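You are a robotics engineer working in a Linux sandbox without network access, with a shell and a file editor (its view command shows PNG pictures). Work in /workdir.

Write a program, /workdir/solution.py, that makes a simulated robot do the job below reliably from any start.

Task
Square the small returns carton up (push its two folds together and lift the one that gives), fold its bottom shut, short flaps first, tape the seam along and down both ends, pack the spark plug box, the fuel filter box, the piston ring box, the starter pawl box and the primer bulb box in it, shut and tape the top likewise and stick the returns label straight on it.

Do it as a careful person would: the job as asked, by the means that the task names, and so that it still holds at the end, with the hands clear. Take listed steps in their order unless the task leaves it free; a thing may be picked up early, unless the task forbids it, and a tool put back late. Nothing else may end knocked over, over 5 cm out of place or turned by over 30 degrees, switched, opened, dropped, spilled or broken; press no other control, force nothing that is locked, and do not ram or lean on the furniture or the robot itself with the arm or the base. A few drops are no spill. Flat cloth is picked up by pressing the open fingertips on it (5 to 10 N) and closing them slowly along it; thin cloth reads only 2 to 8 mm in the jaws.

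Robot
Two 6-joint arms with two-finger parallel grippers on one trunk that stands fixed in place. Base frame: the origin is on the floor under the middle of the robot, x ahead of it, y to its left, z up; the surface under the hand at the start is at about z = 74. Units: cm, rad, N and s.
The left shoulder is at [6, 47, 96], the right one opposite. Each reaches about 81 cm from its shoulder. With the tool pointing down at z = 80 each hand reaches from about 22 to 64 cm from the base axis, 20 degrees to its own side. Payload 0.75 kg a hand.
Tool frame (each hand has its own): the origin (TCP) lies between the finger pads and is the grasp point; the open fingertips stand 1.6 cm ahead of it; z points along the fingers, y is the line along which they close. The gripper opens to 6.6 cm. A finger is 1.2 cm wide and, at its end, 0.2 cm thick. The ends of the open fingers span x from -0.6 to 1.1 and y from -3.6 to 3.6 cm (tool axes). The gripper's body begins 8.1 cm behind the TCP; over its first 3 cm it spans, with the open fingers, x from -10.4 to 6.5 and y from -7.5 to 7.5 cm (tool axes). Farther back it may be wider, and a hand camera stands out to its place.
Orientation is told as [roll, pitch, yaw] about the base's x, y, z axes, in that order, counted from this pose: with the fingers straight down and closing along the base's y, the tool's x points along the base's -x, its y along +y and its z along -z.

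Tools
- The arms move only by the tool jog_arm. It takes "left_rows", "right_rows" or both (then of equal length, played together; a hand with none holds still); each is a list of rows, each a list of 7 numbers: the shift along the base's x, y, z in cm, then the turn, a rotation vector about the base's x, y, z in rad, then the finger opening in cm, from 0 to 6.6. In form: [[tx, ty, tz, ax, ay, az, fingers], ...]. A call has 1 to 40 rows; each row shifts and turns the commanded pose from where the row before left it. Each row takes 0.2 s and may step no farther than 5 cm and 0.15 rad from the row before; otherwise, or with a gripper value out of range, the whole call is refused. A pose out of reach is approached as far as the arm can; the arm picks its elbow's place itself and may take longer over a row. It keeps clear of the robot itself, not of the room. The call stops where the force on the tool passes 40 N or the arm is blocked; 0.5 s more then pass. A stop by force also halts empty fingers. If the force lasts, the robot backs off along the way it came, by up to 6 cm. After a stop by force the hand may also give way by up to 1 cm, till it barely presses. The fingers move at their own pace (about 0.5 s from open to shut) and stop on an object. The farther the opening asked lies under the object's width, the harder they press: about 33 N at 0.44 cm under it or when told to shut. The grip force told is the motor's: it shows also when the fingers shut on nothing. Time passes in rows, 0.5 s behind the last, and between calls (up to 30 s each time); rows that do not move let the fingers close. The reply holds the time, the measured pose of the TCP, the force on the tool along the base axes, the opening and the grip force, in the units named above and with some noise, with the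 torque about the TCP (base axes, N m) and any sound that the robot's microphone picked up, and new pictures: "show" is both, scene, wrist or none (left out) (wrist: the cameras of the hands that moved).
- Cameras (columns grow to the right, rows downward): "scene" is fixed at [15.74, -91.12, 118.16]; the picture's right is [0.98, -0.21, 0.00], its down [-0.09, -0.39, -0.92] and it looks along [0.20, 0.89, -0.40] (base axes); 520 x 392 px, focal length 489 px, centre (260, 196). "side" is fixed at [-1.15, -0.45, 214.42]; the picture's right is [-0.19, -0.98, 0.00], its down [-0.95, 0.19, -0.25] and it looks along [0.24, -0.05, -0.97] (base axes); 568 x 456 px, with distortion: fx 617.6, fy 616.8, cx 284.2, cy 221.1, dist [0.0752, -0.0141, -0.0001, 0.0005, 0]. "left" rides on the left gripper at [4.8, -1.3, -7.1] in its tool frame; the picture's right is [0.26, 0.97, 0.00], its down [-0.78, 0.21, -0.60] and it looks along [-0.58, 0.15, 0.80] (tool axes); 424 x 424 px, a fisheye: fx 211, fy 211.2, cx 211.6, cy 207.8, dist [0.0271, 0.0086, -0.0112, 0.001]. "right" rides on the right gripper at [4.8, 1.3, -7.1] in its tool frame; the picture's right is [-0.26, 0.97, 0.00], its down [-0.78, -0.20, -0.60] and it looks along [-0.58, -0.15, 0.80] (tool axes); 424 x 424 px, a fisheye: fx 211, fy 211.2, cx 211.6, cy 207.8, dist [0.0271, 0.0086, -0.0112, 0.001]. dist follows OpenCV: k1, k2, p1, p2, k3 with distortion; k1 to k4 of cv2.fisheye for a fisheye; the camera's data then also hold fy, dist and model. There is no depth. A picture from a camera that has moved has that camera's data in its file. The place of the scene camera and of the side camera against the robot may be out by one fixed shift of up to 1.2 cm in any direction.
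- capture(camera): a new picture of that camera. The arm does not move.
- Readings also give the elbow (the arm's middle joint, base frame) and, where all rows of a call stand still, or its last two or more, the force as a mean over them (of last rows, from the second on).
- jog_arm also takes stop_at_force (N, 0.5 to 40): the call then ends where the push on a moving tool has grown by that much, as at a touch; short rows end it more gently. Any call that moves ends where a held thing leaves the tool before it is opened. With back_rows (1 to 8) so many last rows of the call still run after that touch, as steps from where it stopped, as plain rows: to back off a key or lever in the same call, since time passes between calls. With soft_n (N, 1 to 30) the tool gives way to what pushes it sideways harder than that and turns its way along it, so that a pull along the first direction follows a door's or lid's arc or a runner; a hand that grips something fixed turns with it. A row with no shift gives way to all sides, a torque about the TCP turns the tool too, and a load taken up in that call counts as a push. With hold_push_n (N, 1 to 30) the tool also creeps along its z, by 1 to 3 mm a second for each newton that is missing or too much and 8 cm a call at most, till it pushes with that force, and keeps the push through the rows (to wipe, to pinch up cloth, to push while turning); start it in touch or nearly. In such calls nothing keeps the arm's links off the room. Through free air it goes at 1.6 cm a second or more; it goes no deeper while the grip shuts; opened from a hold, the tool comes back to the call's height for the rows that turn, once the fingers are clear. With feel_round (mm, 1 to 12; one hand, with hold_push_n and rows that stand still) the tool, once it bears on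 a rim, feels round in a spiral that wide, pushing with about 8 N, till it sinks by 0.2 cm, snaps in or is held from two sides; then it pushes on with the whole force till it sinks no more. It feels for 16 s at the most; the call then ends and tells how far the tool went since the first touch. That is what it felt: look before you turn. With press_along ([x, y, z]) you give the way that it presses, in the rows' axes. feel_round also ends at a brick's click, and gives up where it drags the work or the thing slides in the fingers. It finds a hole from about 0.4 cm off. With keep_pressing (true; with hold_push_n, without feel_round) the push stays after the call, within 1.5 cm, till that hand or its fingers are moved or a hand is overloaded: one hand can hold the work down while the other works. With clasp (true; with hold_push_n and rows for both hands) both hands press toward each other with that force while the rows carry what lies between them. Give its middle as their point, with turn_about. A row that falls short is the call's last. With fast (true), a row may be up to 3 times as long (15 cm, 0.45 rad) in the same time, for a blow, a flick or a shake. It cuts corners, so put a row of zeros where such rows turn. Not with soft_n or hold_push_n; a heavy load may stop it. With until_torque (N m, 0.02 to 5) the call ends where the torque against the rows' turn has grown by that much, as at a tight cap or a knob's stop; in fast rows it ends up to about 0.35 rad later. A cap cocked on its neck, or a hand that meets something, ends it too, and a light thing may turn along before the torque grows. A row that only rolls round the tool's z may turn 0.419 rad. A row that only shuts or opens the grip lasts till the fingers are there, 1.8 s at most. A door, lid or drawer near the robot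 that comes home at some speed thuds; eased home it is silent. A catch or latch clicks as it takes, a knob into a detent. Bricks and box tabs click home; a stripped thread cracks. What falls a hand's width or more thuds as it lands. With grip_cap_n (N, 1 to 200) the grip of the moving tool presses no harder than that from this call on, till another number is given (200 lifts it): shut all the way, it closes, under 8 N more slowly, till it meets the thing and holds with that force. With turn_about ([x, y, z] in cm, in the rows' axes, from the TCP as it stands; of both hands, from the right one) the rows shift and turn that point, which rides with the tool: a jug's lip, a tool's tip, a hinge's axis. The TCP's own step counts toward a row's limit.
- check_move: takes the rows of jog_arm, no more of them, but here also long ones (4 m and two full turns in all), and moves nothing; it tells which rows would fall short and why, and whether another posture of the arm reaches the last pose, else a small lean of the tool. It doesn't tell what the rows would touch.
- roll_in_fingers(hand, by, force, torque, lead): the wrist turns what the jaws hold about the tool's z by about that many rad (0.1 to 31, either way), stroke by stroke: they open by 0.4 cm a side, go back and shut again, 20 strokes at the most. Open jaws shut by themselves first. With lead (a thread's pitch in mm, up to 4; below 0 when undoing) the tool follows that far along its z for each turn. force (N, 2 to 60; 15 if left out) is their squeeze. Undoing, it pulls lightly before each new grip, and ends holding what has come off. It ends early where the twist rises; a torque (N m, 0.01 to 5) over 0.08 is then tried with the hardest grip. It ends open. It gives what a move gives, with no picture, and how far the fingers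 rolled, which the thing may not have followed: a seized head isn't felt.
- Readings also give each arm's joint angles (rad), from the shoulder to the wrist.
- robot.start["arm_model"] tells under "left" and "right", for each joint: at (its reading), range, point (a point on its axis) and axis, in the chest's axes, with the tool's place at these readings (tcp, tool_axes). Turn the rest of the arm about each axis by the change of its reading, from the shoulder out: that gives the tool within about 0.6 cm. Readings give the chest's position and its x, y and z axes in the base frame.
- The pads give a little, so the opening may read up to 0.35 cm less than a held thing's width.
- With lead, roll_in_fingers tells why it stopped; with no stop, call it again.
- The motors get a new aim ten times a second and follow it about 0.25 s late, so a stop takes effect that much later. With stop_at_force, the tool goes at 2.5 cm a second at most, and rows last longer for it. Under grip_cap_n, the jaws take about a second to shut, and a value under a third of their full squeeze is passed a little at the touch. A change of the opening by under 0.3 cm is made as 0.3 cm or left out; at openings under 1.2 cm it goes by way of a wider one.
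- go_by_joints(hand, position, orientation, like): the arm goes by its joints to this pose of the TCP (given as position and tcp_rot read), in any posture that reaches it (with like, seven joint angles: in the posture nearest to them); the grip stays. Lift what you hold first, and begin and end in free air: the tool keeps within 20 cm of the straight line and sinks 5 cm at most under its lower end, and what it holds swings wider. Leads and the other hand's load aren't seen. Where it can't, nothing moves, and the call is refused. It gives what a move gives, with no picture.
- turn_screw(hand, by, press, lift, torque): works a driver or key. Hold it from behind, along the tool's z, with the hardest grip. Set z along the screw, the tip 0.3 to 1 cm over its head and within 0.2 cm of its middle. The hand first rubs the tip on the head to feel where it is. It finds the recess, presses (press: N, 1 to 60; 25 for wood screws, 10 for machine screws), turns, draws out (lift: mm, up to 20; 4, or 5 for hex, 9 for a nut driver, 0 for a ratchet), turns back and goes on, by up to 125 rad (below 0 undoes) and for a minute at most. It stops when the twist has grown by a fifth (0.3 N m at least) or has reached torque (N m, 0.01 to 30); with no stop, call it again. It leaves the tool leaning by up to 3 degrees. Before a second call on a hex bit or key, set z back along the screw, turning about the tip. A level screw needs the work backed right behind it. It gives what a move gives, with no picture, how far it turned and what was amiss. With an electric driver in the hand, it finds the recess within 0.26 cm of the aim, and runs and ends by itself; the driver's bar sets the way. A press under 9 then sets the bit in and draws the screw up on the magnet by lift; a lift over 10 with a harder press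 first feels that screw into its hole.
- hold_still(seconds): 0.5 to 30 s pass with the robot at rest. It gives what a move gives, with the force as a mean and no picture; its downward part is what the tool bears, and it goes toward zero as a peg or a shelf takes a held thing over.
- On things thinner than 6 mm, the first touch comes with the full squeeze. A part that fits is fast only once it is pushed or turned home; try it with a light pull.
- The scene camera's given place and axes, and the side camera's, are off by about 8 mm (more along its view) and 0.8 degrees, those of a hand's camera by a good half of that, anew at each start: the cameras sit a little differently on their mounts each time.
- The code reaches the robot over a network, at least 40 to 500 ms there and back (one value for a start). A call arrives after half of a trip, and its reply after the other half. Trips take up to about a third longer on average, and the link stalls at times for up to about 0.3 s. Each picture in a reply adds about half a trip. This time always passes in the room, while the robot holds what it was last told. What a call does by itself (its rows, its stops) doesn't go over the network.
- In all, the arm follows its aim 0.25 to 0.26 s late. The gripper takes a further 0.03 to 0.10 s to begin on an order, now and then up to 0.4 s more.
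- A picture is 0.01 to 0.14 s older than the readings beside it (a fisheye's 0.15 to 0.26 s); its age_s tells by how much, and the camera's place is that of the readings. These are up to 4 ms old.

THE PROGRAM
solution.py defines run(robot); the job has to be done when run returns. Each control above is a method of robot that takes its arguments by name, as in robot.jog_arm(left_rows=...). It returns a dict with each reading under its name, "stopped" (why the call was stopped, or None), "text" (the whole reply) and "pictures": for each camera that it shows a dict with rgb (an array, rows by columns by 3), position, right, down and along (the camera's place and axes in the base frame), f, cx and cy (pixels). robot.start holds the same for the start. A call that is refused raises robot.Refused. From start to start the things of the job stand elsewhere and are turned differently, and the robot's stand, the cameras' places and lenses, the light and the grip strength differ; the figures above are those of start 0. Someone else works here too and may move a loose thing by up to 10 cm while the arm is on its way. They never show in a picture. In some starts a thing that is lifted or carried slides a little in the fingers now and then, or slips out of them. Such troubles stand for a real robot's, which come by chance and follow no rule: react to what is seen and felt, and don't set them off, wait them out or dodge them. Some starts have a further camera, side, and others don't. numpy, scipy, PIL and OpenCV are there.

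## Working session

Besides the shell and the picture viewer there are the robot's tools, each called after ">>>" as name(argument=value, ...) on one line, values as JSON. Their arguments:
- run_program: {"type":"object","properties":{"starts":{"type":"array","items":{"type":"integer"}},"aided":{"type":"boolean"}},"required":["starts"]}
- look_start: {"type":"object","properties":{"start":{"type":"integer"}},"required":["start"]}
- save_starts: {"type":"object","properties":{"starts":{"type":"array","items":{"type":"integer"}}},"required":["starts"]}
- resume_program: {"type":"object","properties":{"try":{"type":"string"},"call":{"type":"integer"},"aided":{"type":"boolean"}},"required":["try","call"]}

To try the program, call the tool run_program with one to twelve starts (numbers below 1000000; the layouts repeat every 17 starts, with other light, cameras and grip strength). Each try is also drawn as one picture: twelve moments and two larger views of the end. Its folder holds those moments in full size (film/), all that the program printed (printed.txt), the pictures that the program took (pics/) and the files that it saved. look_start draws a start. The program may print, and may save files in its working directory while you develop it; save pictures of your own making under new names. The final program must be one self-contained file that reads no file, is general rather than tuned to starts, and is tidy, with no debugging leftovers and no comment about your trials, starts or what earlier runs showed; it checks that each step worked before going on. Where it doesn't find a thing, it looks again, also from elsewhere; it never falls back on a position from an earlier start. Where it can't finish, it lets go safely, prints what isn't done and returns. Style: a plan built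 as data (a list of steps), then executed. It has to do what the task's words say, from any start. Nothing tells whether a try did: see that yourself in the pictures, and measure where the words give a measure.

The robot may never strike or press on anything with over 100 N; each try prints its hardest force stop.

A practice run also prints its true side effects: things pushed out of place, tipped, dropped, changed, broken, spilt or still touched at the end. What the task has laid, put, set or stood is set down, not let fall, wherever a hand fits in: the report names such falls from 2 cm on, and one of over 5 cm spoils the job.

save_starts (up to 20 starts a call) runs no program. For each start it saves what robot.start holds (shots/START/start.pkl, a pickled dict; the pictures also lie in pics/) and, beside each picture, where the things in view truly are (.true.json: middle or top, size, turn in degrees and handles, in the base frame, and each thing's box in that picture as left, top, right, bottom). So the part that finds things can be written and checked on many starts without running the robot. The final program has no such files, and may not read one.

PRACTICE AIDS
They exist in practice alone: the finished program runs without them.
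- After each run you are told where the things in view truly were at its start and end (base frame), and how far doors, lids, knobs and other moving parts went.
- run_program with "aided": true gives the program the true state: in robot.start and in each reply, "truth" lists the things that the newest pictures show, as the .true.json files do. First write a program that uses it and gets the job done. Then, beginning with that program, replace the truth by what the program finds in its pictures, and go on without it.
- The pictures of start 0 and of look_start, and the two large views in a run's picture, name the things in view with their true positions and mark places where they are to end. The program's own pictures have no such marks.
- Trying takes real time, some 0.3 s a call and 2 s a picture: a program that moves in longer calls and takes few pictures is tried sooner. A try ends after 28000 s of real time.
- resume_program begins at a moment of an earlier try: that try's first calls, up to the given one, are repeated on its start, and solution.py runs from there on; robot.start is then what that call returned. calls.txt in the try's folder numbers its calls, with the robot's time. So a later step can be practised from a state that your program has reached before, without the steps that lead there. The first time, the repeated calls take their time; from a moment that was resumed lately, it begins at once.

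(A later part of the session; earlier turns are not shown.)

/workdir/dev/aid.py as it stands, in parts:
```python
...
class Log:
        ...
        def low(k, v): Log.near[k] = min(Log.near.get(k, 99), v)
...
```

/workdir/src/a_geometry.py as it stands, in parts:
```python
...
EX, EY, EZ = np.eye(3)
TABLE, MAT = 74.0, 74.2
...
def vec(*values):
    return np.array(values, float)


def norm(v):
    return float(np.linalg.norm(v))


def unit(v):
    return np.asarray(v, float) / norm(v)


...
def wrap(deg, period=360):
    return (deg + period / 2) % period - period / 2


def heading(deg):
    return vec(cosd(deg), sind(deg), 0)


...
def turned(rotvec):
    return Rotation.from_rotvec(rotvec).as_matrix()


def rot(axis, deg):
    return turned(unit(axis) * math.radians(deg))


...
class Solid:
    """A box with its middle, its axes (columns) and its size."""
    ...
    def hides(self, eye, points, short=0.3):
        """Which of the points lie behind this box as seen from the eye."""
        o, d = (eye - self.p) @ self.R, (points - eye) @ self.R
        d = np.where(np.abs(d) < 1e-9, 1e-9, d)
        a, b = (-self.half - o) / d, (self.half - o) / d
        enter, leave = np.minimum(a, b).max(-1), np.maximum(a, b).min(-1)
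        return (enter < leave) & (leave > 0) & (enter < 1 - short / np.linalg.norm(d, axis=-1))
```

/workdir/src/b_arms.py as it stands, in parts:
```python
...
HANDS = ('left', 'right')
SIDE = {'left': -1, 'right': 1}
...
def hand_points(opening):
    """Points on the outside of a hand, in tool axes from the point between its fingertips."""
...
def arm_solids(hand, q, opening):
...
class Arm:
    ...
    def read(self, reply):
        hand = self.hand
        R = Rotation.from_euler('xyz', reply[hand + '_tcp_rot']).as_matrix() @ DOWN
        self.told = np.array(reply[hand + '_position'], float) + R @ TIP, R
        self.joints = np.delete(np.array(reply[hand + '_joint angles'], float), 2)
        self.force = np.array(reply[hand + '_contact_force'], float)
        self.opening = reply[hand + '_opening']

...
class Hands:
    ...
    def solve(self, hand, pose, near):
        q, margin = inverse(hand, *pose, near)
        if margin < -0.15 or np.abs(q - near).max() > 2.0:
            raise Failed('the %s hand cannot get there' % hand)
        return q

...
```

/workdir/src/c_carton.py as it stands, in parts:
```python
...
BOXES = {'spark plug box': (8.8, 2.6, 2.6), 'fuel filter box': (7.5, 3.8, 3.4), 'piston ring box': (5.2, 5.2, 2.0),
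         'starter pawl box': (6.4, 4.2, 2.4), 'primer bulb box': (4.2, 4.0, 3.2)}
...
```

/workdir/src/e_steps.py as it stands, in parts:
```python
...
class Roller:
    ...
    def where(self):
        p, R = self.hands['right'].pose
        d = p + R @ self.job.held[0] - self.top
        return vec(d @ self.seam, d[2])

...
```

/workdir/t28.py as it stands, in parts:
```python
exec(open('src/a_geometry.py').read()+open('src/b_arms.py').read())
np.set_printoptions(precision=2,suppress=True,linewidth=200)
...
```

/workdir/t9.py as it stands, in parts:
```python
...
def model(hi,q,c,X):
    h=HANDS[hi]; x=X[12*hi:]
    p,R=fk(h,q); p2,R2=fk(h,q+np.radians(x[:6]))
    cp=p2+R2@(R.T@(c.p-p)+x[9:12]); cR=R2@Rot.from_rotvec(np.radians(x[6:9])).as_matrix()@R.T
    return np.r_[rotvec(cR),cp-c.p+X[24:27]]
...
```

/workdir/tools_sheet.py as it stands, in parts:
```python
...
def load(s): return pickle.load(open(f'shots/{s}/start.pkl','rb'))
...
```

View /workdir/view/a.png

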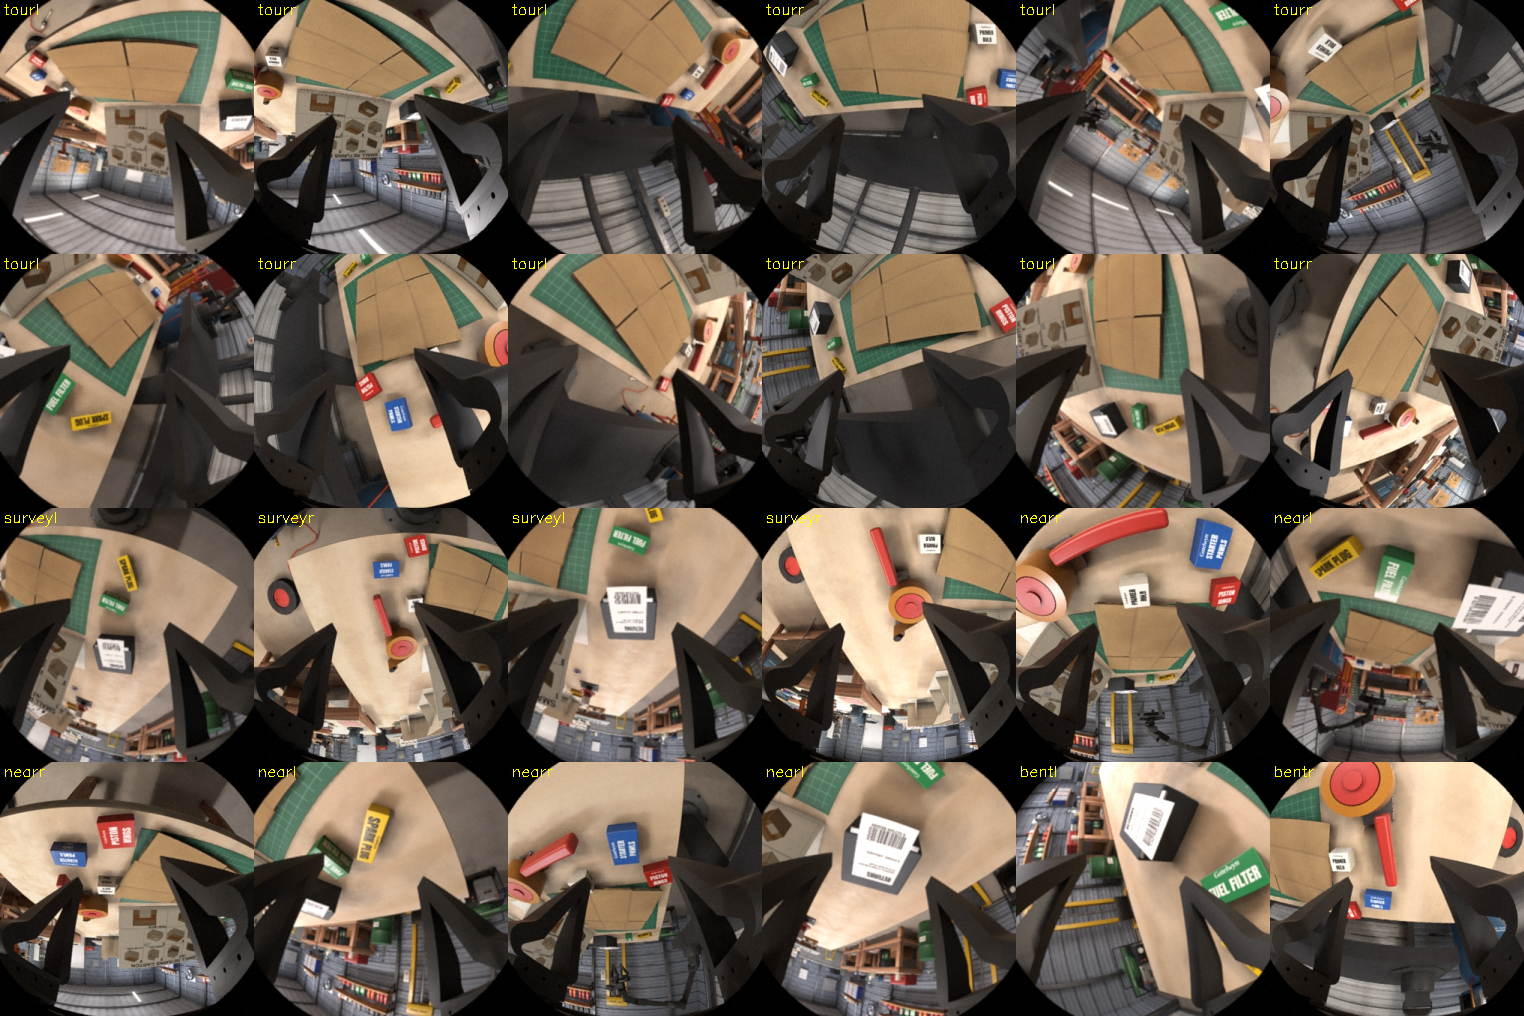

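```bash
cd /workdir && cat > src/d1_camera.py <<'E'
# ---------------------------------------------------------------- the hands' cameras

MAT_HALF, MAT_GRID = vec(16, 21), 2.0


def sample(image, pixels):
    """The image's values at these pixels (column, row); zero outside it."""
    flat = np.clip(pixels.reshape(-1, 2), -9, 999).astype(np.float32)
    rows = np.vstack([flat, np.zeros((1024 - len(flat) % 1024, 2), np.float32)]).reshape(-1, 1024, 2)
    values = cv2.remap(image, rows, None, cv2.INTER_LINEAR).reshape(-1, *image.shape[2:])
    return values[:len(flat)].reshape(pixels.shape[:-1] + image.shape[2:])


def ramp(value, zero, one):
    return np.clip((value - zero) / (one - zero), 0, 1)


def shades(tone):
    """From the logarithms of red, green and blue: how light a colour is, how red against green, and how yellow against blue."""
    r, g, b = np.moveaxis(tone, -1, 0)
    return (r + g + b) / 3, r - g, g - b


class View:
    """A picture of a hand's fisheye camera, and where that camera truly was."""

    def __init__(self, arm, picture):
        self.arm = copy.copy(arm)
        self.tone = np.log(cv2.GaussianBlur(picture['rgb'].astype(np.float32), (0, 0), 0.6) + 10)
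        self.focal, self.centre, self.dist = vec(picture['f'], picture['fy']), vec(picture['cx'], picture['cy']), np.array(picture['dist'])
        p, R = arm.told
        axes = Rotation.from_matrix(np.column_stack([picture['right'], picture['down'], picture['along']])).as_matrix()
        self.seat = R.T @ (picture['position'] - p), R.T @ axes
        self.place(arm.offset, arm.mount)
        self.clear = np.zeros(self.tone.shape[:2], np.float32)
        cv2.circle(self.clear, self.centre.astype(int), int(1.08 * self.focal[0]), 1, -1)
        self.clear[[0, -1]] = self.clear[:, [0, -1]] = 0

    def place(self, offset, mount):
        self.arm.offset = offset
        p, R = self.arm.pose
        self.p, self.R = p + R @ (self.seat[0] + mount[3:]), R @ turned(mount[:3]) @ self.seat[1]

    def stretch(self, angle):
        k, square = self.dist, angle * angle
        return 1 + square * (k[0] + square * (k[1] + square * (k[2] + square * k[3])))

    def project(self, points):
        q = (points - self.p) @ self.R
        aside = np.hypot(q[..., 0], q[..., 1]) + 1e-9
        angle = np.minimum(np.arctan2(aside, q[..., 2]), 1.5)
        return q[..., :2] * (angle * self.stretch(angle) / aside)[..., None] * self.focal + self.centre

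    def rays(self, pixels):
        m = (pixels - self.centre) / self.focal
        radius = angle = np.linalg.norm(m, axis=-1, keepdims=True) + 1e-9
        for _ in range(4):
            angle = radius / self.stretch(angle)
        return np.concatenate([m / radius * np.sin(angle), np.cos(angle)], -1) @ self.R.T

    def on_level(self, pixels, z):
        """Where these pixels' rays come down to a height."""
        rays = self.rays(pixels)
        return self.p + rays * ((z - self.p[2]) / np.minimum(rays[..., 2:], -0.02))

    def normals(self, points, along):
        """For points on lines: their pixels, and the picture's direction square to each line."""
        pixels = self.project(points)
        t = self.project(points + 0.05 * along) - pixels
        return pixels, t[..., ::-1] * vec(-1, 1) / (np.linalg.norm(t, axis=-1, keepdims=True) + 1e-9)

    def blank(self, points):
        """Leaves out of the picture what a convex thing with these points covers."""
        if ((points - self.p) @ self.R[:, 2]).max() > 0:
            hull = cv2.convexHull(self.project(points).astype(np.int32))
            cv2.fillConvexPoly(self.clear, hull, 0)
            cv2.polylines(self.clear, [hull], True, 0, 9)


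def is_mat(tone):
    light, red, yellow = shades(tone)
    return ramp(red, -0.1, -0.25) * ramp(yellow, -0.1, 0) * ramp(light, 3.2, 3.6)


def is_warm(tone):
    light, red, _ = shades(tone)
    return ramp(red, 0, 0.06) * ramp(light, 3.9, 4.2)


def mat_outline(view):
    """Pixels on the edge of the green in a picture, and a step outward from each."""
    green = cv2.GaussianBlur(cv2.morphologyEx(is_mat(view.tone), cv2.MORPH_CLOSE, np.ones((5, 5))), (0, 0), 2)
    pixels = np.vstack([np.zeros((0, 1, 2))] + [c for c in cv2.findContours(np.uint8(green > 0.5), cv2.RETR_LIST, cv2.CHAIN_APPROX_NONE)[0] if len(c) > 60])[::4, 0]
    out = np.column_stack([sample(green, pixels - d) - sample(green, pixels + d) for d in np.eye(2)])
    out /= np.linalg.norm(out, axis=1, keepdims=True) + 1e-9
    keep = (is_warm(sample(view.tone, pixels + 4 * out)) > 0.5) & (sample(view.clear, pixels + 4 * out) > 0.9)
    return pixels[keep], out[keep]


def mat_edges(view, outline, middle):
    """Pairs the outline's pixels with the mat's four edges: points from the mat's middle, their pixels and the picture's normals there."""
    pixels, out = outline
    at = view.on_level(pixels, MAT) - middle
    along = view.on_level(pixels + out[:, ::-1] * vec(-1, 1), MAT) - middle - at
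    across = np.abs(along[:, 1::-1]) > 0.95 * np.linalg.norm(along, axis=1, keepdims=True)
    outward = (view.on_level(pixels + out, MAT) - middle - at)[:, :2] * at[:, :2] > 0
    keep = (across & outward & (np.abs(np.abs(at[:, :2]) - MAT_HALF) < 12) & (np.abs(at[:, 1::-1]) < MAT_HALF[::-1] + 8)).any(1)
    at[:, :2] = np.where(across, np.sign(at[:, :2]) * MAT_HALF, at[:, :2])
    return at[keep], pixels[keep], view.normals(at[keep] + middle, along[keep])[1]


def mat_lines(view, middle, reach):
    """Finds the mat's printed lines and its edges near where they should be, and tells them like mat_edges."""
    points, ways = [], []
    for k, way in enumerate((EX, EY)):
        for a in np.arange(-MAT_HALF[k], MAT_HALF[k] + 0.1, MAT_GRID):
            row = [a * way + b * (EX + EY - way) for b in np.arange(1 - MAT_HALF[1 - k], MAT_HALF[1 - k], MAT_GRID)]
            points, ways = points + row, ways + [way * (1 if a > 0 else -1)] * len(row)
    points, ways, steps = np.array(points), np.array(ways), np.linspace(-reach - 0.3, reach + 0.3, 21)
    along, rim = np.cross(EZ, ways), (np.abs(points[:, :2]) == MAT_HALF).any(1)
    pixels = view.project(middle + points[:, None, None] + steps[:, None, None] * ways[:, None, None] + vec(-0.45, -0.15, 0.15, 0.45)[:, None] * along[:, None, None])
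    tone = sample(view.tone, pixels).mean(2)
    light, green = np.exp(tone[..., :2]).mean(2), is_mat(tone)
    response = np.where(rim[:, None], np.gradient(light, axis=1), light - (light[:, :1] + light[:, -1:]) / 2)
    best = response[:, 1:-1].argmax(1) + 1
    a, b, c = np.take_along_axis(response, best[:, None] + (-1, 0, 1), 1).T
    shift = steps[best] + (steps[1] - steps[0]) * np.clip((a - c) / (2 * (a - 2 * b + c) - 1e-9), -1, 1)
    keep = (b > 4) & (green[:, 0] > 0.8) & np.where(rim, is_warm(tone[:, -1]) > 0.8, (green[:, -1] > 0.8) & (green.min(1) > 0.1))
    keep &= (sample(view.clear, pixels).min((1, 2)) > 0.9) & (np.linalg.norm(pixels[:, 0, 0] - pixels[:, -1, 0], axis=1) > 7 * (reach + 0.3))
    return points[keep], *view.normals(middle + points[keep] + shift[keep, None] * ways[keep], along[keep])


def calibrate(views):
    """From pictures of the mat: each arm's joint offsets and its camera's seat, the mat's middle, and how well they fit in pixels."""
    spread = np.r_[np.tile(np.r_[np.radians([1.5, 0.5, 0.7, 4, 4, 4, 0.4, 0.4, 0.4]), 0.5, 0.5, 0.5], 2), 8, 8]
    outlines = [mat_outline(view) for view in views]
    guess = np.median(np.vstack([view.on_level(pixels, MAT) for view, (pixels, _) in zip(views, outlines)]), axis=0)

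    def apply(x):
        for view in views:
            view.place(*(x * spread)[12 * HANDS.index(view.arm.hand):][:12].reshape(2, 6))
        return guess + vec(*(x * spread)[24:], 0)

    def misfits(x):
        middle = apply(x)
        return np.concatenate([((view.project(at + middle) - pixels) * normals).sum(1) for view, (at, pixels, normals) in zip(views, pairs)])

    x = np.zeros(len(spread))
    for scale, reach in ((30, 0), (15, 0), (8, 0), (4, 0), (2, 0), (1.5, 0), (1.5, 0.6), (1, 0.5), (0.6, 0.4), (0.6, 0.4)):
        middle = apply(x)
        pairs = [mat_lines(view, middle, reach) if reach else mat_edges(view, outline, middle) for view, outline in zip(views, outlines)]
        J = np.column_stack([misfits(x + 1e-3 * d) for d in np.eye(len(x))])
        r, step = misfits(x), np.zeros(len(x))
        J = (J - r[:, None]) / 1e-3
        for _ in range(8):
            weights = 0.2 / (scale ** 2 + (r + J @ step) ** 2)
            step = -np.linalg.solve(J.T @ (J * weights[:, None]) + np.eye(len(x)), J.T @ (r * weights) + x)
        x = x + step
    r = misfits(x)
    return dict(zip(HANDS, (x * spread)[:24].reshape(2, 2, 6))), apply(x), np.median(np.abs(r)) if len(r) > 500 else 9.0


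E
cat > dev/vload.py <<'E'
import pickle, glob, time, sys, os
for _f in ['a_geometry', 'b_arms', 'c_carton'] + [os.path.basename(f)[:-3] for f in sorted(glob.glob('/workdir/src/d[12]_*.py'))]: exec(compile(open('/workdir/src/%s.py' % _f).read(), _f, 'exec'))
np.set_printoptions(precision=2, suppress=True, linewidth=200)
def arm_of(s, h, cal=None):
    a = object.__new__(Arm); a.hand = h; a.joints = s['joints'][h]; a.told = s['told'][h]; a.opening = s['opening'][h]
    a.offset, a.mount = cal[h] if cal else (np.zeros(6), np.zeros(6)); return a
def shots(start): return pickle.load(open(glob.glob('/workdir/runs/05[789]_start%d/shots.pkl' % start)[0], 'rb'))
def bgr(v, gamma=1): return np.uint8(255 * np.clip((np.exp(v.tone) - 10) / 255, 0, 1) ** gamma)[..., ::-1].copy()
def sheet(ims, cols, name='a'):
    H, W = max(i.shape[0] for i in ims), max(i.shape[1] for i in ims)
    ims = [cv2.copyMakeBorder(i, 0, H - i.shape[0], 0, W - i.shape[1], 0) for i in ims]; ims += [ims[0] * 0] * (-len(ims) % cols)
    cv2.imwrite('/workdir/view/%s.png' % name, np.vstack([np.hstack(ims[i:i + cols]) for i in range(0, len(ims), cols)]))
E
cat > v1.py <<'E'
exec(open('dev/vload.py').read())
out={}
for st in range(1,12):
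    S,T=shots(st); t=time.time()
    V=[View(arm_of(s,s['hand']),s['picture']) for s in S if s['tag'] in('tour','survey')]
    cal,mat,fit=calibrate(V); out[st]=cal,mat
    print(st,'mat',mat[:2],'gun-mat',(T['red tape gun']['centre']-mat)[:2],'fit %.2f'%fit,'%.1fs'%(time.time()-t),*[np.r_[np.degrees(cal[h].ravel()[:9]),cal[h][1,3:]].round(1) for h in HANDS])
pickle.dump(out,open('view/cal.pkl','wb'))
E
python v1.py
```

```text
1 mat [41.67  6.11] gun-mat [ 11.73 -32.21] fit 0.19 0.9s [ 0.7  0.5 -0.7 -2.6  1.9  2.3 -0.5 -0.6 -0.  -0.1  0.4  0.2] [ 0.2 -0.3  0.6  0.9 -1.3 -0.6 -0.1 -0.5 -0.  -0.3  0.1  0.2]
2 mat [47.55  1.04] gun-mat [ 10.85 -32.14] fit 0.17 0.9s [-0.3  0.1 -0.1  0.8 -1.4 -1.7  0.2 -0.4  0.   0.4  0.  -0.9] [ 0.3 -0.2  0.2 -1.  -2.   2.3 -0.1 -0.2  0.  -0.5  0.2  0.6]
3 mat [36.73  6.11] gun-mat [ 11.67 -32.21] fit 0.17 0.9s [ 0.2  0.3 -0.5 -1.1  1.4  1.7  0.5  0.2 -0.   0.1  0.   0.4] [ 0.2 -0.   0.2  0.  -0.2  0.  -0.1 -0.6 -0.  -0.4  0.   0.6]
4 mat [42.5   5.95] gun-mat [ 10.9  -32.05] fit 0.14 0.9s [ 0.4 -0.1  0.1 -0.9 -1.5  0.8  0.  -0.2 -0.   0.2  0.3 -0.3] [-0.1  0.2 -0.4 -0.3 -0.5 -1.3  0.3 -0.1 -0.   0.2  0.1  0.3]
5 mat [47.46  0.55] gun-mat [ 10.94 -31.65] fit 0.26 0.9s [-0.1 -0.3  0.2  1.7 -2.1 -3.6  0.1 -0.4  0.   1.1  0.2 -0.9] [ 1.2  0.8 -0.9 -5.6  0.5 -2.6 -0.2  0.1 -0.   0.3 -0.2  0.5]
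6 mat [41.63  5.86] gun-mat [ 11.77 -31.96] fit 0.14 0.9s [-0.2 -0.3  0.3  0.6  0.7  1.1  0.2 -0.2 -0.   0.2  0.4 -0.1] [ 0.5  0.2 -0.2 -1.9  1.4 -2.2  0.2 -0.5 -0.1 -0.9  0.   0.9]
7 mat [37.52  1.01] gun-mat [ 10.88 -32.11] fit 0.19 0.9s [ 0.  -0.6  0.9  0.2 -2.9  0.9 -0.   0.4 -0.   0.7 -0.1 -0.1] [ 0.6  0.2 -0.5 -2.  -0.6 -0.7  0.2 -0.7 -0.  -0.1  0.4 -0.1]
8 mat [41.76  6.15] gun-mat [ 11.64 -32.25] fit 0.33 0.9s [-0.7  0.1 -0.6  1.1  2.5  2.5 -0.3 -0.6 -0.   0.   0.1 -0.2] [ 1.1  0.5 -0.3 -0.4 -2.   0.2  0.1  0.2 -0.  -0.1  0.1  0.2]
9 mat [47.02  0.72] gun-mat [ 11.38 -31.82] fit 0.18 1.0s [-0.7 -0.5  0.6  2.3 -0.3  0.6 -0.1  0.1 -0.  -0.5  0.7  1.6] [ 1.6  0.4 -0.4 -4.9  0.2 -5.2 -0.2  0.6 -0.1 -0.1  0.6  0.1]
10 mat [47.58  1.05] gun-mat [ 10.82 -32.15] fit 0.23 1.0s [-0.3 -0.2  0.3  1.7 -2.5  0.2 -0.2  0.2  0.   0.2 -0.2  0.5] [-0.2 -0.1 -0.1  0.  -1.7 -4.6 -0.2  0.  -0.  -0.1 -0.3  0.9]
11 mat [47.27  1.13] gun-mat [ 11.13 -32.23] fit 0.25 1.0s [ 0.1  0.2 -0.3 -1.1  0.6  1.7  0.1 -0.4 -0.   0.3  0.1  0.2] [ 0.7 -0.1  0.6 -0.6 -2.8 -0.8  0.2  0.1  0.  -0.5 -0.2  0. ]
```

```bash
cd /workdir && cat > v2.py <<'E'
exec(open('dev/vload.py').read())
C=pickle.load(open('view/cal.pkl','rb')); ims=[]
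for st in map(int,sys.argv[1:]):
    S,T=shots(st); cal,mat=C[st]
    for s in [S[i] for i in (0,3,7,10)]:
        v=View(arm_of(s,s['hand'],cal),s['picture'])
        a,b=np.meshgrid(np.arange(0,50,1/7.5),np.arange(0,40,1/7.5))
        P=mat+vec(20,25,0)-a[...,None]*EY-b[...,None]*EX
        im=np.uint8(np.clip(np.exp(sample(v.tone,v.project(P)))-10,0,255))[...,::-1].copy()
        for x in np.arange(-16,16.1,4):
            for y in np.arange(-21,21.1,6): cv2.circle(im,(int(round((25-y)*7.5)),int(round((20-x)*7.5))),1,(0,0,255),-1)
        ims.append(im)
sheet(ims,4)
E
python v2.py 1 4 2
```

```text
(no output)
```

View /workdir/view/a.png

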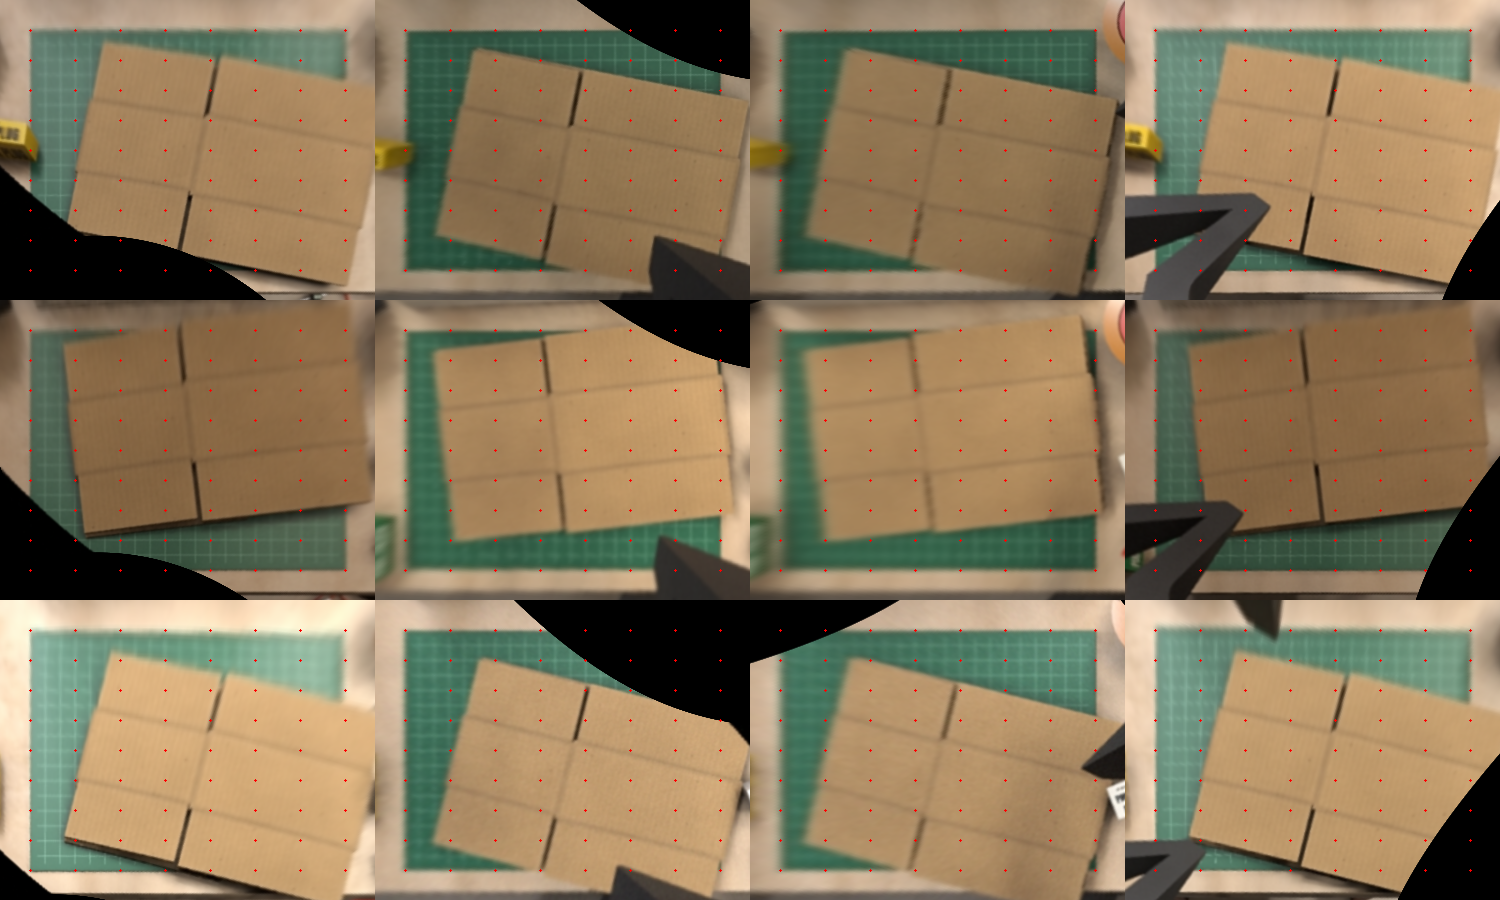

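```bash
cd /workdir && cat > v3.py <<'E'
exec(open('dev/vload.py').read())
C=pickle.load(open('view/cal.pkl','rb')); import collections
D=collections.defaultdict(list); ims=[]
rng=np.random.default_rng(0)
for st in range(1,12):
    S,T=shots(st); cal,mat=C[st]
    for s in S:
        if s['tag']=='tour': continue
        v=View(arm_of(s,s['hand'],cal),s['picture'])
        def add(k,P):
            px=v.project(P); ok=(sample(v.clear,px)>.9)&((px[:,1]<140)|(abs(px[:,0]-212)<55))
            if ok.mean()>.9 and norm(P.mean(0)-v.p)<42: D[k].append(np.median(np.column_stack(shades(sample(v.tone,px[ok]))),0))
        u=rng.uniform(-1,1,(200,3))
        for n,size in BOXES.items():
            t=T[n]; R=rot(EZ,t['yaw']); w=u*.85; w[:,2]=1; w[:100,0]=np.sign(w[:100,0])*.85; w[100:,1]=np.sign(w[100:,1])*.85
            add(n,t['centre']+(w*size/2)@R.T)
            for k in (0,1):
                w=u*.8; w[:,k]=np.sign((v.p-t['centre'])@R[:,k])
                if abs(unit(v.p-t['centre'])@R[:,k])>.4: add(n+' side',t['centre']+(w*size/2)@R.T)
            w=u.copy(); w[:,2]=0; w[:,:2]*=7/np.linalg.norm(w[:,:2],axis=1,keepdims=True); add('table',vec(*t['centre'][:2],74)+w)
        t=T['carton inside']; add('card',vec(t['top'][0]+4,t['top'][1]-4,75.3)+u*(6,6,0)+vec(0,-8*SIDE[s['hand']],0))
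        t=T['red tape gun']; R=rot(EZ,10); add('handle',t['centre']+(vec(-9.3,-1.7,1.7)+u*(4,.6,0))@R.T); add('hub',t['centre']+(vec(2.9,.7,2.7)+u*(2,2,0))@R.T)
        w=u*(1,1,0); w*=4.7/np.linalg.norm(w,axis=1,keepdims=True); add('roll',t['centre']+(vec(2.9,.7,2.4)+w)@R.T)
        t=T['returns label']; add('label',t['centre']+(u*(3.5,5,0))@rot(EZ,t['yaw']).T)
for k in sorted(D):
    a=np.array(D[k]); print('%-22s'%k,len(a),*[np.percentile(a[:,i],[0,10,50,90,100]) for i in range(3)])
E
python v3.py
```

```text
card                   12 [4.78 4.79 4.92 4.98 5.  ] [0.17 0.18 0.21 0.23 0.25] [0.31 0.31 0.33 0.34 0.35]
fuel filter box        30 [4.21 4.47 4.66 5.11 5.48] [-0.83 -0.68 -0.43 -0.07 -0.  ] [0.02 0.17 0.36 0.45 0.48]
fuel filter box side   21 [3.23 3.72 3.84 4.11 4.25] [-0.57 -0.54 -0.35 -0.03  0.07] [0.28 0.36 0.45 0.48 0.56]
handle                 40 [4.45 4.56 4.74 5.06 5.23] [0.35 0.7  0.92 1.1  1.12] [0.   0.03 0.1  0.16 0.18]
hub                    29 [4.68 4.7  4.88 5.05 5.24] [0.38 0.64 0.82 0.89 0.94] [-0.05  0.02  0.06  0.08  0.11]
label                  48 [5.15 5.42 5.52 5.57 5.58] [-0.02 -0.    0.01  0.02  0.04] [-0.01 -0.    0.01  0.02  0.02]
piston ring box        30 [4.33 4.4  4.62 4.87 5.25] [0.36 0.54 0.92 1.16 1.24] [0.02 0.08 0.18 0.21 0.22]
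piston ring box side   32 [3.65 3.97 4.34 4.54 4.7 ] [0.34 0.54 0.99 1.07 1.12] [0.12 0.15 0.19 0.22 0.23]
primer bulb box        31 [5.11 5.18 5.44 5.55 5.57] [-0.03  0.    0.03  0.05  0.1 ] [0.01 0.02 0.05 0.09 0.14]
primer bulb box side   26 [4.11 4.32 5.06 5.34 5.41] [0.04 0.08 0.1  0.16 0.21] [0.07 0.11 0.13 0.19 0.21]
roll                   8 [4.71 4.83 4.89 5.02 5.09] [0.33 0.33 0.38 0.42 0.42] [0.26 0.37 0.49 0.57 0.6 ]
spark plug box         27 [4.3  4.52 4.87 5.05 5.22] [0.09 0.13 0.18 0.2  0.24] [0.31 0.47 0.92 1.2  1.38]
spark plug box side    19 [3.72 3.91 4.15 4.48 4.79] [0.2  0.24 0.29 0.31 0.32] [0.54 0.73 1.04 1.18 1.22]
starter pawl box       29 [4.57 4.64 4.8  5.18 5.38] [-0.54 -0.48 -0.3  -0.09  0.03] [-0.52 -0.5  -0.42 -0.18 -0.05]
starter pawl box side  23 [3.54 3.81 4.47 4.65 5.01] [-0.33 -0.32 -0.18  0.11  0.13] [-0.48 -0.46 -0.39  0.06  0.15]
table                  95 [4.43 4.82 5.16 5.33 5.49] [-0.01  0.11  0.14  0.17  0.18] [0.12 0.14 0.17 0.2  0.21]
```

```bash
cd /workdir && python - <<'E'
s=open('src/a_geometry.py').read()
s=s.replace('''        return (enter < leave) & (leave > 0) & (enter < 1 - short / np.linalg.norm(d, axis=-1))
''','''        return (enter < leave) & (leave > 0) & (enter < 1 - short / np.linalg.norm(d, axis=-1))

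    def outline(self):
        return self.half[:2] * np.array([(1, 1), (-1, 1), (-1, -1), (1, -1)])

    def corners(self):
        return self.p + np.array([(*corner, z) for corner in self.outline() for z in (-self.half[2], self.half[2])]) @ self.R.T

    def marks(self, eye, spacing):
        """Points on the edges that face the eye, and each one's direction, in the solid's own axes."""
        e, h, corners = (eye - self.p) @ self.R, self.half[2], self.outline()
        onward = np.roll(corners, -1, 0)
        facing = ((onward - corners)[:, ::-1] * vec(1, -1) * (e[:2] - corners)).sum(1) > 0
        thick, lines = self.half.min() > 0.3, []
        for a, b, side, before in zip(corners, onward, facing, np.roll(facing, 1)):
            lines += [((*a, s * h), (*b, s * h)) for s in (-1, 1) if side != (s * e[2] > h) or side and thick]
            lines += [((*a, -h), (*a, h))] * int(side != before or side and thick and len(corners) == 4)
        a, b = np.array(lines).transpose(1, 0, 2)
        lengths = np.linalg.norm(b - a, axis=1)
        counts = np.ceil(lengths / spacing - 0.3).astype(int)
        shares = np.concatenate([(np.arange(n) + 0.5) / max(n, 1) for n in counts])
        a, b, lengths = (np.repeat(v, counts, axis=0) for v in (a, b, lengths))
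        return a + (b - a) * shares[:, None], (b - a) / lengths[:, None]


class Drum(Solid):
    """A cylinder along the z of its axes."""

    def outline(self):
        return self.half[0] * np.array([heading(a)[:2] for a in range(0, 360, 15)])

    def distance(self, points):
        q = (points - self.p) @ self.R
        return np.maximum(np.hypot(q[..., 0], q[..., 1]) - self.half[0], np.abs(q[..., 2]) - self.half[2])

    def hides(self, eye, points, short=0.3):
        return Solid(self.p, self.R, self.half * vec(1.6, 1.6, 2)).hides(eye, points, short)
''')
open('src/a_geometry.py','w').write(s)
s=open('src/d1_camera.py').read()
s=s.replace('''        self.tone = np.log(cv2.GaussianBlur(picture['rgb'].astype(np.float32), (0, 0), 0.6) + 10)
''','''        rgb = cv2.GaussianBlur(picture['rgb'].astype(np.float32), (0, 0), 0.6) + 10
        self.tone = np.log(rgb)
        self.slopes = [cv2.Sobel(rgb, -1, *order, scale=1 / 8) for order in ((1, 0), (0, 1))]
''')
s=s.replace('''    def blank(self, points):
        """Leaves out of the picture what a convex thing with these points covers."""
        if ((points - self.p) @ self.R[:, 2]).max() > 0:
            hull = cv2.convexHull(self.project(points).astype(np.int32))
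            cv2.fillConvexPoly(self.clear, hull, 0)
            cv2.polylines(self.clear, [hull], True, 0, 9)
''','''    def blank(self, points):
        """Leaves out of the picture what a convex thing with these points covers."""
        points = points[(points - self.p) @ self.R[:, 2] > 0]
        if len(points):
            hull = cv2.convexHull(self.project(points).astype(np.int32))
            cv2.fillConvexPoly(self.clear, hull, 0)
            cv2.polylines(self.clear, [hull], True, 0, 11)

    def blank_hands(self, other):
        """Leaves out the hand's own fingers and the other arm."""
        (p, R), fingers = self.arm.pose, hand_points(self.arm.opening + 0.01)[:108]
        for side in (-1, 1):
            self.blank(p + fingers[fingers[:, 1] * side > 0] @ R.T)
        for solid in arm_solids(other.hand, other.joints + other.offset, other.opening):
            self.blank(solid.corners())
''')
open('src/d1_camera.py','w').write(s)
E
cat > src/d2_fit.py <<'E'
# ---------------------------------------------------------------- fitting shapes to pictures

def seen_marks(view, parts, watched):
    """The marks on the watched parts' edges that this picture shows: a function from the parts to their points, and their directions."""
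    marks = {k: parts[k].marks(view.p, 5 * norm(parts[k].p - view.p) / view.focal[0]) for k in watched}
    points = lambda parts: np.vstack([parts[k].p + local @ parts[k].R.T for k, (local, _) in marks.items()])
    owner = np.repeat(np.arange(len(marks)), [len(local) for local, _ in marks.values()])
    at = points(parts)
    seen = sample(view.clear, view.project(at)) > 0.9
    for k, part in parts.items():
        seen &= ~part.hides(view.p, at) | np.array([other == k for other in marks])[owner]
    along = np.vstack([way @ parts[k].R.T for k, (_, way) in marks.items()])
    return lambda parts: points(parts)[seen], along[seen], np.array([parts[k].p for k in marks])[owner[seen]]


def edges_across(view, pixels, normals, reach, colour):
    """For lines across the marks, from outside to inside in half pixels: how clearly an edge of a thing of this colour lies at each place."""
    at = pixels[:, None] + np.arange(-reach, reach + 0.1, 0.5)[:, None] * normals[:, None]
    along = normals[:, None, ::-1] * vec(-1, 1)
    sx, sy = (sum(sample(slope, at + t * along) for t in (-1.5, 0, 1.5)) / 3 for slope in view.slopes)
    nx, ny = normals.T[..., None, None].astype(np.float32)
    across, aside, tone = sx * nx + sy * ny, sy * nx - sx * ny, sample(view.tone, at)
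    steep = np.linalg.norm(across, axis=-1)
    peak = (steep >= np.roll(steep, 1, 1)) & (steep > np.roll(steep, -1, 1))
    contrast = np.maximum(0, steep - 2 * np.linalg.norm(aside, axis=-1)) / np.exp(tone).mean(-1)
    found = peak * contrast / (contrast + 0.04) * (0.3 + 0.7 * np.roll(colour(tone), -5, 1)) * sample(view.clear, at)
    found[:, :2] = found[:, -5:] = 0
    return found


def fit(views, model, x, spread, colour, watched=None, rounds=(1, 0.35, 0.12)):
    """The values near x at which the edges of model(x), a dict of solids, lie best on edges in the pictures.
    Tells them, the share of the marks that find an edge, and how many marks there are."""
    rng, x, spread = np.random.default_rng(0), np.array(x, float), np.array(spread, float)
    for share in rounds:
        parts, nudged = model(x), [model(x + 0.01 * share * spread * d) for d in np.eye(len(x))]
        lines = []
        for view in views:
            points, along, middles = seen_marks(view, parts, watched or list(parts))
            pixels, normals = view.normals(points(parts), along)
            normals *= np.where(((view.project(middles) - pixels) * normals).sum(1) < 0, -1, 1)[:, None]
            lines.append((view, pixels, normals, np.column_stack([((view.project(points(other)) - pixels) * normals).sum(1) * 100 for other in nudged])))
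        J = np.vstack([line[3] for line in lines])
        if len(J) < 8:
            return x, 0.0, len(J)
        travel = np.percentile(np.linalg.norm(J, axis=1), 85)
        reach, width = int(min(2.2 * travel, 34)) + 6, np.clip(travel / 6, 0.9, 2.5)
        found = np.vstack([edges_across(*line[:3], reach, colour) for line in lines if len(line[1])])
        table = np.max([np.roll(found, k, 1) * math.exp(-0.5 * (k / 2 / width) ** 2) for k in range(-int(5 * width), int(5 * width) + 1)], axis=0)
        table[:, [0, -1]] = 0
        support = lambda tries: table[np.arange(len(J)), np.clip(np.rint(2 * (tries @ J.T + reach)).astype(int), 0, 4 * reach)].mean(1)
        tries = rng.normal(size=(12 * 4 ** min(len(x), 4), len(x)))
        for blur in (0.3, 0.2, 0.12, 0.07, 0.04, 0.02):
            best = tries[np.argsort(0.004 * (tries ** 2).sum(1) - support(tries))[:10]]
            tries = np.vstack([best, np.repeat(best, 5 * len(x), axis=0) + blur * rng.normal(size=(50 * len(x), len(x)))])
        x = x + best[0] * share * spread
    return x, float(support(best[:1])[0]), len(J)


def search(views, colour, shape, height, low, high, turns, count=3, skip=()):
    """The likeliest places and turns, between two corners of the table, of a patch of this colour whose shape is that of these solids."""
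    cell = 0.4
    grid = np.stack(np.meshgrid(np.arange(low[0], high[0], cell), np.arange(low[1], high[1], cell), [height], indexing='ij'), -1)[:, :, 0]
    weights = [sample(view.clear, view.project(grid)) / ((grid - view.p) ** 2).sum(-1) ** 2 for view in views]
    plan = sum(w * colour(sample(view.tone, view.project(grid))) for view, w in zip(views, weights)) / (sum(weights) + 1e-12)
    for solid in skip:
        plan *= solid.distance(grid * vec(1, 1, 0) + solid.p[2] * EZ) > 1
    steps = cell * np.arange(-1, 1.001, 1 / int((max(np.abs(solid.corners()).max() for solid in shape) + 4) / cell))
    steps = steps / (steps[1] - steps[0]) * cell
    stencil = np.stack(np.meshgrid(steps, steps, [0], indexing='ij'), -1)[:, :, 0]
    scores = []
    for turn in turns:
        away = np.min([solid.distance(stencil @ rot(EZ, turn) + solid.p[2] * EZ) for solid in shape], axis=0)
        inside, round_it = away < 0, (away > 0.6) & (away < 2.5)
        scores.append(cv2.filter2D(plan, -1, inside / inside.sum() - 1.3 * round_it / round_it.sum(), borderType=cv2.BORDER_CONSTANT))
    scores, places = np.array(scores), []
    for _ in range(count):
        k, i, j = np.unravel_index(scores.argmax(), scores.shape)
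        places.append((vec(*grid[i, j, :2], turns[k]), scores[k, i, j]))
        scores[:, np.linalg.norm(grid - grid[i, j], axis=-1) < 4] = -1
    return places


def is_white(tone):
    light, red, yellow = shades(tone)
    return ramp(red + yellow, 0.24, 0.14) * ramp(red + yellow, -0.2, -0.1) * ramp(light, 4.6, 5.0)


def is_card(tone):
    _, red, yellow = shades(tone)
    return ramp(yellow, 0.2, 0.28) * ramp(red, 0.05, 0.13)


def is_red(tone):
    _, red, yellow = shades(tone)
    return ramp(red - yellow, 0.15, 0.4)


def is_green(tone):
    _, red, yellow = shades(tone)
    return ramp(yellow - red, 0.15, 0.35) * ramp(red, 0.05, -0.05)


def is_blue(tone):
    return ramp(shades(tone)[2], -0.03, -0.15)


def is_yellow(tone):
    _, red, yellow = shades(tone)
    return ramp(yellow - red, 0.2, 0.4) * ramp(red, 0, 0.08)


COLOURS = {'spark plug box': is_yellow, 'fuel filter box': is_green, 'piston ring box': is_red, 'starter pawl box': is_blue, 'primer bulb box': is_white}


def lying_box(size, x):
    return {'box': Solid(vec(x[0], x[1], TABLE + size[2] / 2), rot(EZ, x[2]), size)}


def find_box(views, name, low, high, skip):
    size, colour = BOXES[name], COLOURS[name]
    either = lambda tone: np.maximum(colour(tone), 0.7 * is_white(tone))
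    found = []
    for x, score in search(views, colour, lying_box(size, np.zeros(3)).values(), TABLE + size[2] - 0.3, low, high, range(0, 180, 15), skip=skip):
        if score > 0.1:
            x, support, marks = max((fit(views, lambda x: lying_box(size, x), x + vec(0, 0, turn), (0.6, 0.6, 9), either)
                                     for turn in ((0, -30, 30, 90) if size[0] < 1.3 * size[1] else (0,))), key=lambda result: result[1])
            found.append((support + score / 2, x, support, score, marks))
    return max(found, key=lambda result: result[0], default=None)


E
cat >> dev/vload.py <<'E'
def view_of(s, cal):
    v = View(arm_of(s, s['hand'], cal), s['picture']); v.blank_hands(arm_of(s, [h for h in HANDS if h != s['hand']][0], cal)); return v
def overlay(v, parts, crop=None, scale=2, mask=True, gamma=0.8, centre=None):
    im = bgr(v, gamma)
    if mask: im[(v.clear < .5) & ((np.indices(v.clear.shape).sum(0) % 4) == 0)] = (255, 0, 255)
    im = cv2.resize(im, None, fx=scale, fy=scale, interpolation=cv2.INTER_CUBIC)
    if parts:
        px = v.project(seen_marks(v, parts, list(parts))[0](parts))
        for p in px: cv2.circle(im, tuple(np.rint((p + .5) * scale - .5).astype(int)), 1 if scale > 2 else 0, (255, 255, 0), -1)
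    if crop:
        c = (v.project(np.mean([p.p for p in parts.values()], 0) if centre is None else centre) * scale).astype(int); im = cv2.getRectSubPix(im, (int(crop * scale),) * 2, tuple(map(float, c)))
    return im
E
cat > v4.py <<'E'
exec(open('dev/vload.py').read())
C=pickle.load(open('view/cal.pkl','rb')); ims=[]
ORDER=['primer bulb box','fuel filter box','piston ring box','spark plug box','starter pawl box']
for st in range(1,12):
    S,T=shots(st); cal,mat=C[st]; t0=time.time(); line=''
    G=rot(EZ,10); g=np.array(T['red tape gun']['centre'])
    skip=[Solid(g+G@vec(-9.3,-1.7,0),G,(12,2.2,3.4)),Drum(g+G@vec(2.9,.7,0),G,(11,11,5)),Solid(mat,np.eye(3),(31,41,1))]
    for n,s in zip(ORDER,[s for s in S if s['tag']=='near']):
        h=s['hand']; t=T[n]; tr=vec(*t['centre'][:2],t['yaw'])
        zone=(vec(16,-62),vec(70,-10)) if h=='right' else (vec(16,12),vec(70,62))
        sk=skip+[Solid(T['label feeder']['centre'],rot(EZ,T['label feeder']['yaw']),(12,12,7))]*(n!='fuel filter box')
        for V in ([view_of(x,cal) for x in S if x['tag']=='survey' and x['hand']==h],[view_of(s,cal)]):
            r=find_box(V,n,*zone,sk)
            if r is None: line+=' %s none'%n[:4]; continue
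            e=r[1]-tr; e[2]=wrap(e[2],90 if 'pist' in n else 180)
            line+=' %s%4.1f%5.1f%4.0f %2d/%2d|'%(n[:2] if len(V)>1 else '',*e,100*r[2],100*r[3])
        if st<5: ims.append(overlay(V[0],lying_box(BOXES[n],r[1]),130,2.3))
    print(st,line,'%.1fs'%(time.time()-t0))
sheet(ims,5)
E
python v4.py
```

```text
1  pr-0.1  0.3   1 44/81| -0.1  0.3   0 55/78| fu-0.3  0.0  -0 58/88| -0.2  0.1  -1 60/34| pi-0.2  0.0  -0 73/82| -0.1  0.1   0 79/78| sp-0.3  0.1   1 73/81| -0.4  0.1   0 64/71| st 0.0 -0.0  -0 66/92|  0.1  0.0  -0 77/87| 3.2s
2  pr 0.5 -0.0   1 50/96|  0.5 -0.1  -0 60/84| fu 0.5  0.0   1 68/90|  0.6  0.0  -0 70/78| pi 0.5 -0.1   1 61/78|  0.5 -0.1   0 61/75| sp 0.5  0.0  -1 61/99|  0.5  0.0  -1 61/35| st 0.5  0.0  -0 58/87|  0.5 -0.1  -0 58/32| 3.1s
3  pr-0.2  0.1   0 61/88| -0.3 -0.0   0 54/90| fu-0.3  0.1   0 55/83| -0.3  0.1   0 65/79| pi 0.0  0.2   1 58/74| -0.2  0.0   0 65/73| sp-0.3  0.2  -0 65/94| -0.3  0.1  -0 65/82| st-0.1  0.0  -1 47/81| -0.3 -0.1  -0 65/85| 3.0s
4  pr 0.5 -0.1   0 45/91|  0.4 -0.1  -0 56/87| fu 0.5 -0.1   0 70/87|  0.5 -0.0   0 63/54| pi 0.5 -0.1   1 53/79|  0.5 -0.0   1 62/52| sp 0.5 -0.1   0 50/96|  0.5 -0.0  -1 70/90| st 0.4 -0.0   1 63/90|  0.4 -0.1  -0 54/64| 3.0s
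5  pr 0.2 -0.5  -0 48/91|  0.3 -0.7  -0 51/80| fu 0.7 -0.4  -1 61/84|  0.2  0.5  16 22/36| pi 0.1 -0.5  -0 70/81|  0.4 -0.5  -1 66/76| sp 0.6 -0.3  -1 54/96|  0.7 -0.2  -1 74/92| st 0.2 -0.5  -1 61/91|  0.1 -0.7  -0 61/87| 3.0s
6  pr-0.3 -0.1   1 50/95| -0.3 -0.1  -0 55/86| fu-0.4 -0.1  -0 64/89| -0.4 -0.1  -0 68/84| pi-0.4 -0.2   1 75/78| -0.4 -0.1  -0 68/78| sp-0.3 -0.1   1 50/97| -0.3 -0.1   0 72/87| st-0.4 -0.1  -0 69/90| -0.4 -0.1  -0 72/85| 3.0s
7  pr 0.5 -0.0   0 61/92|  0.5 -0.0   0 63/83| fu 0.5  0.0  -0 68/88|  0.6 -0.1  -2 53/27| pi 0.5 -0.1   0 51/62|  0.5  0.1   0 54/48| sp 0.6 -0.0  -1 58/99|  0.5 -0.0  -0 64/73| st 0.4 -0.0   0 66/92|  0.5 -0.1   0 63/84| 3.0s
8  pr 0.5  0.2   2 52/83|  0.7  0.3   1 46/80| fu-0.4  0.3   1 57/90| -0.4  0.1   0 76/86| pi 0.4  0.4   1 70/73|  0.4  0.2  -1 83/71| sp-0.4  0.1  -0 72/97| -0.4  0.1   0 74/75| st 0.4  0.5  -0 70/84|  0.5  0.2  -0 78/80| 3.0s
9  pr 0.1 -0.2  -0 45/92|  0.0 -0.3   1 56/78| fu-0.0 -0.3   0 56/84|  0.2  1.2   1 25/64| pi 0.1 -0.2  -0 67/83|  0.2 -0.2  -0 72/77| sp-0.0 -0.3  -0 49/98|  0.0 -0.2  -0 65/52| st 0.1 -0.3  -1 53/95|  0.1 -0.2  -0 69/88| 3.0s
10  pr 0.6 -0.1   0 52/92|  0.7 -0.1   0 56/92| fu 0.6  0.1  -0 78/90|  1.0  1.6  -0 32/67| pi 0.5  0.0   1 67/81|  0.5 -0.0   0 63/76| sp 0.6  0.0   1 62/98|  0.8 -0.2   1 65/62| st 0.6  0.1  -0 49/66|  0.5 -0.1   0 64/84| 3.0s
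11  pr 0.4  0.3   1 51/91|  0.3  0.3   1 59/78| fu 0.2  0.2   1 57/85|  0.1  0.2   1 64/79| pi 0.5  0.2   0 62/76|  0.5  0.1  -2 68/55| sp 0.1  0.1   1 57/98|  0.1  0.1   0 70/89| st 0.5  0.4   0 63/92|  0.5  0.5  -0 72/86| 3.0s
```

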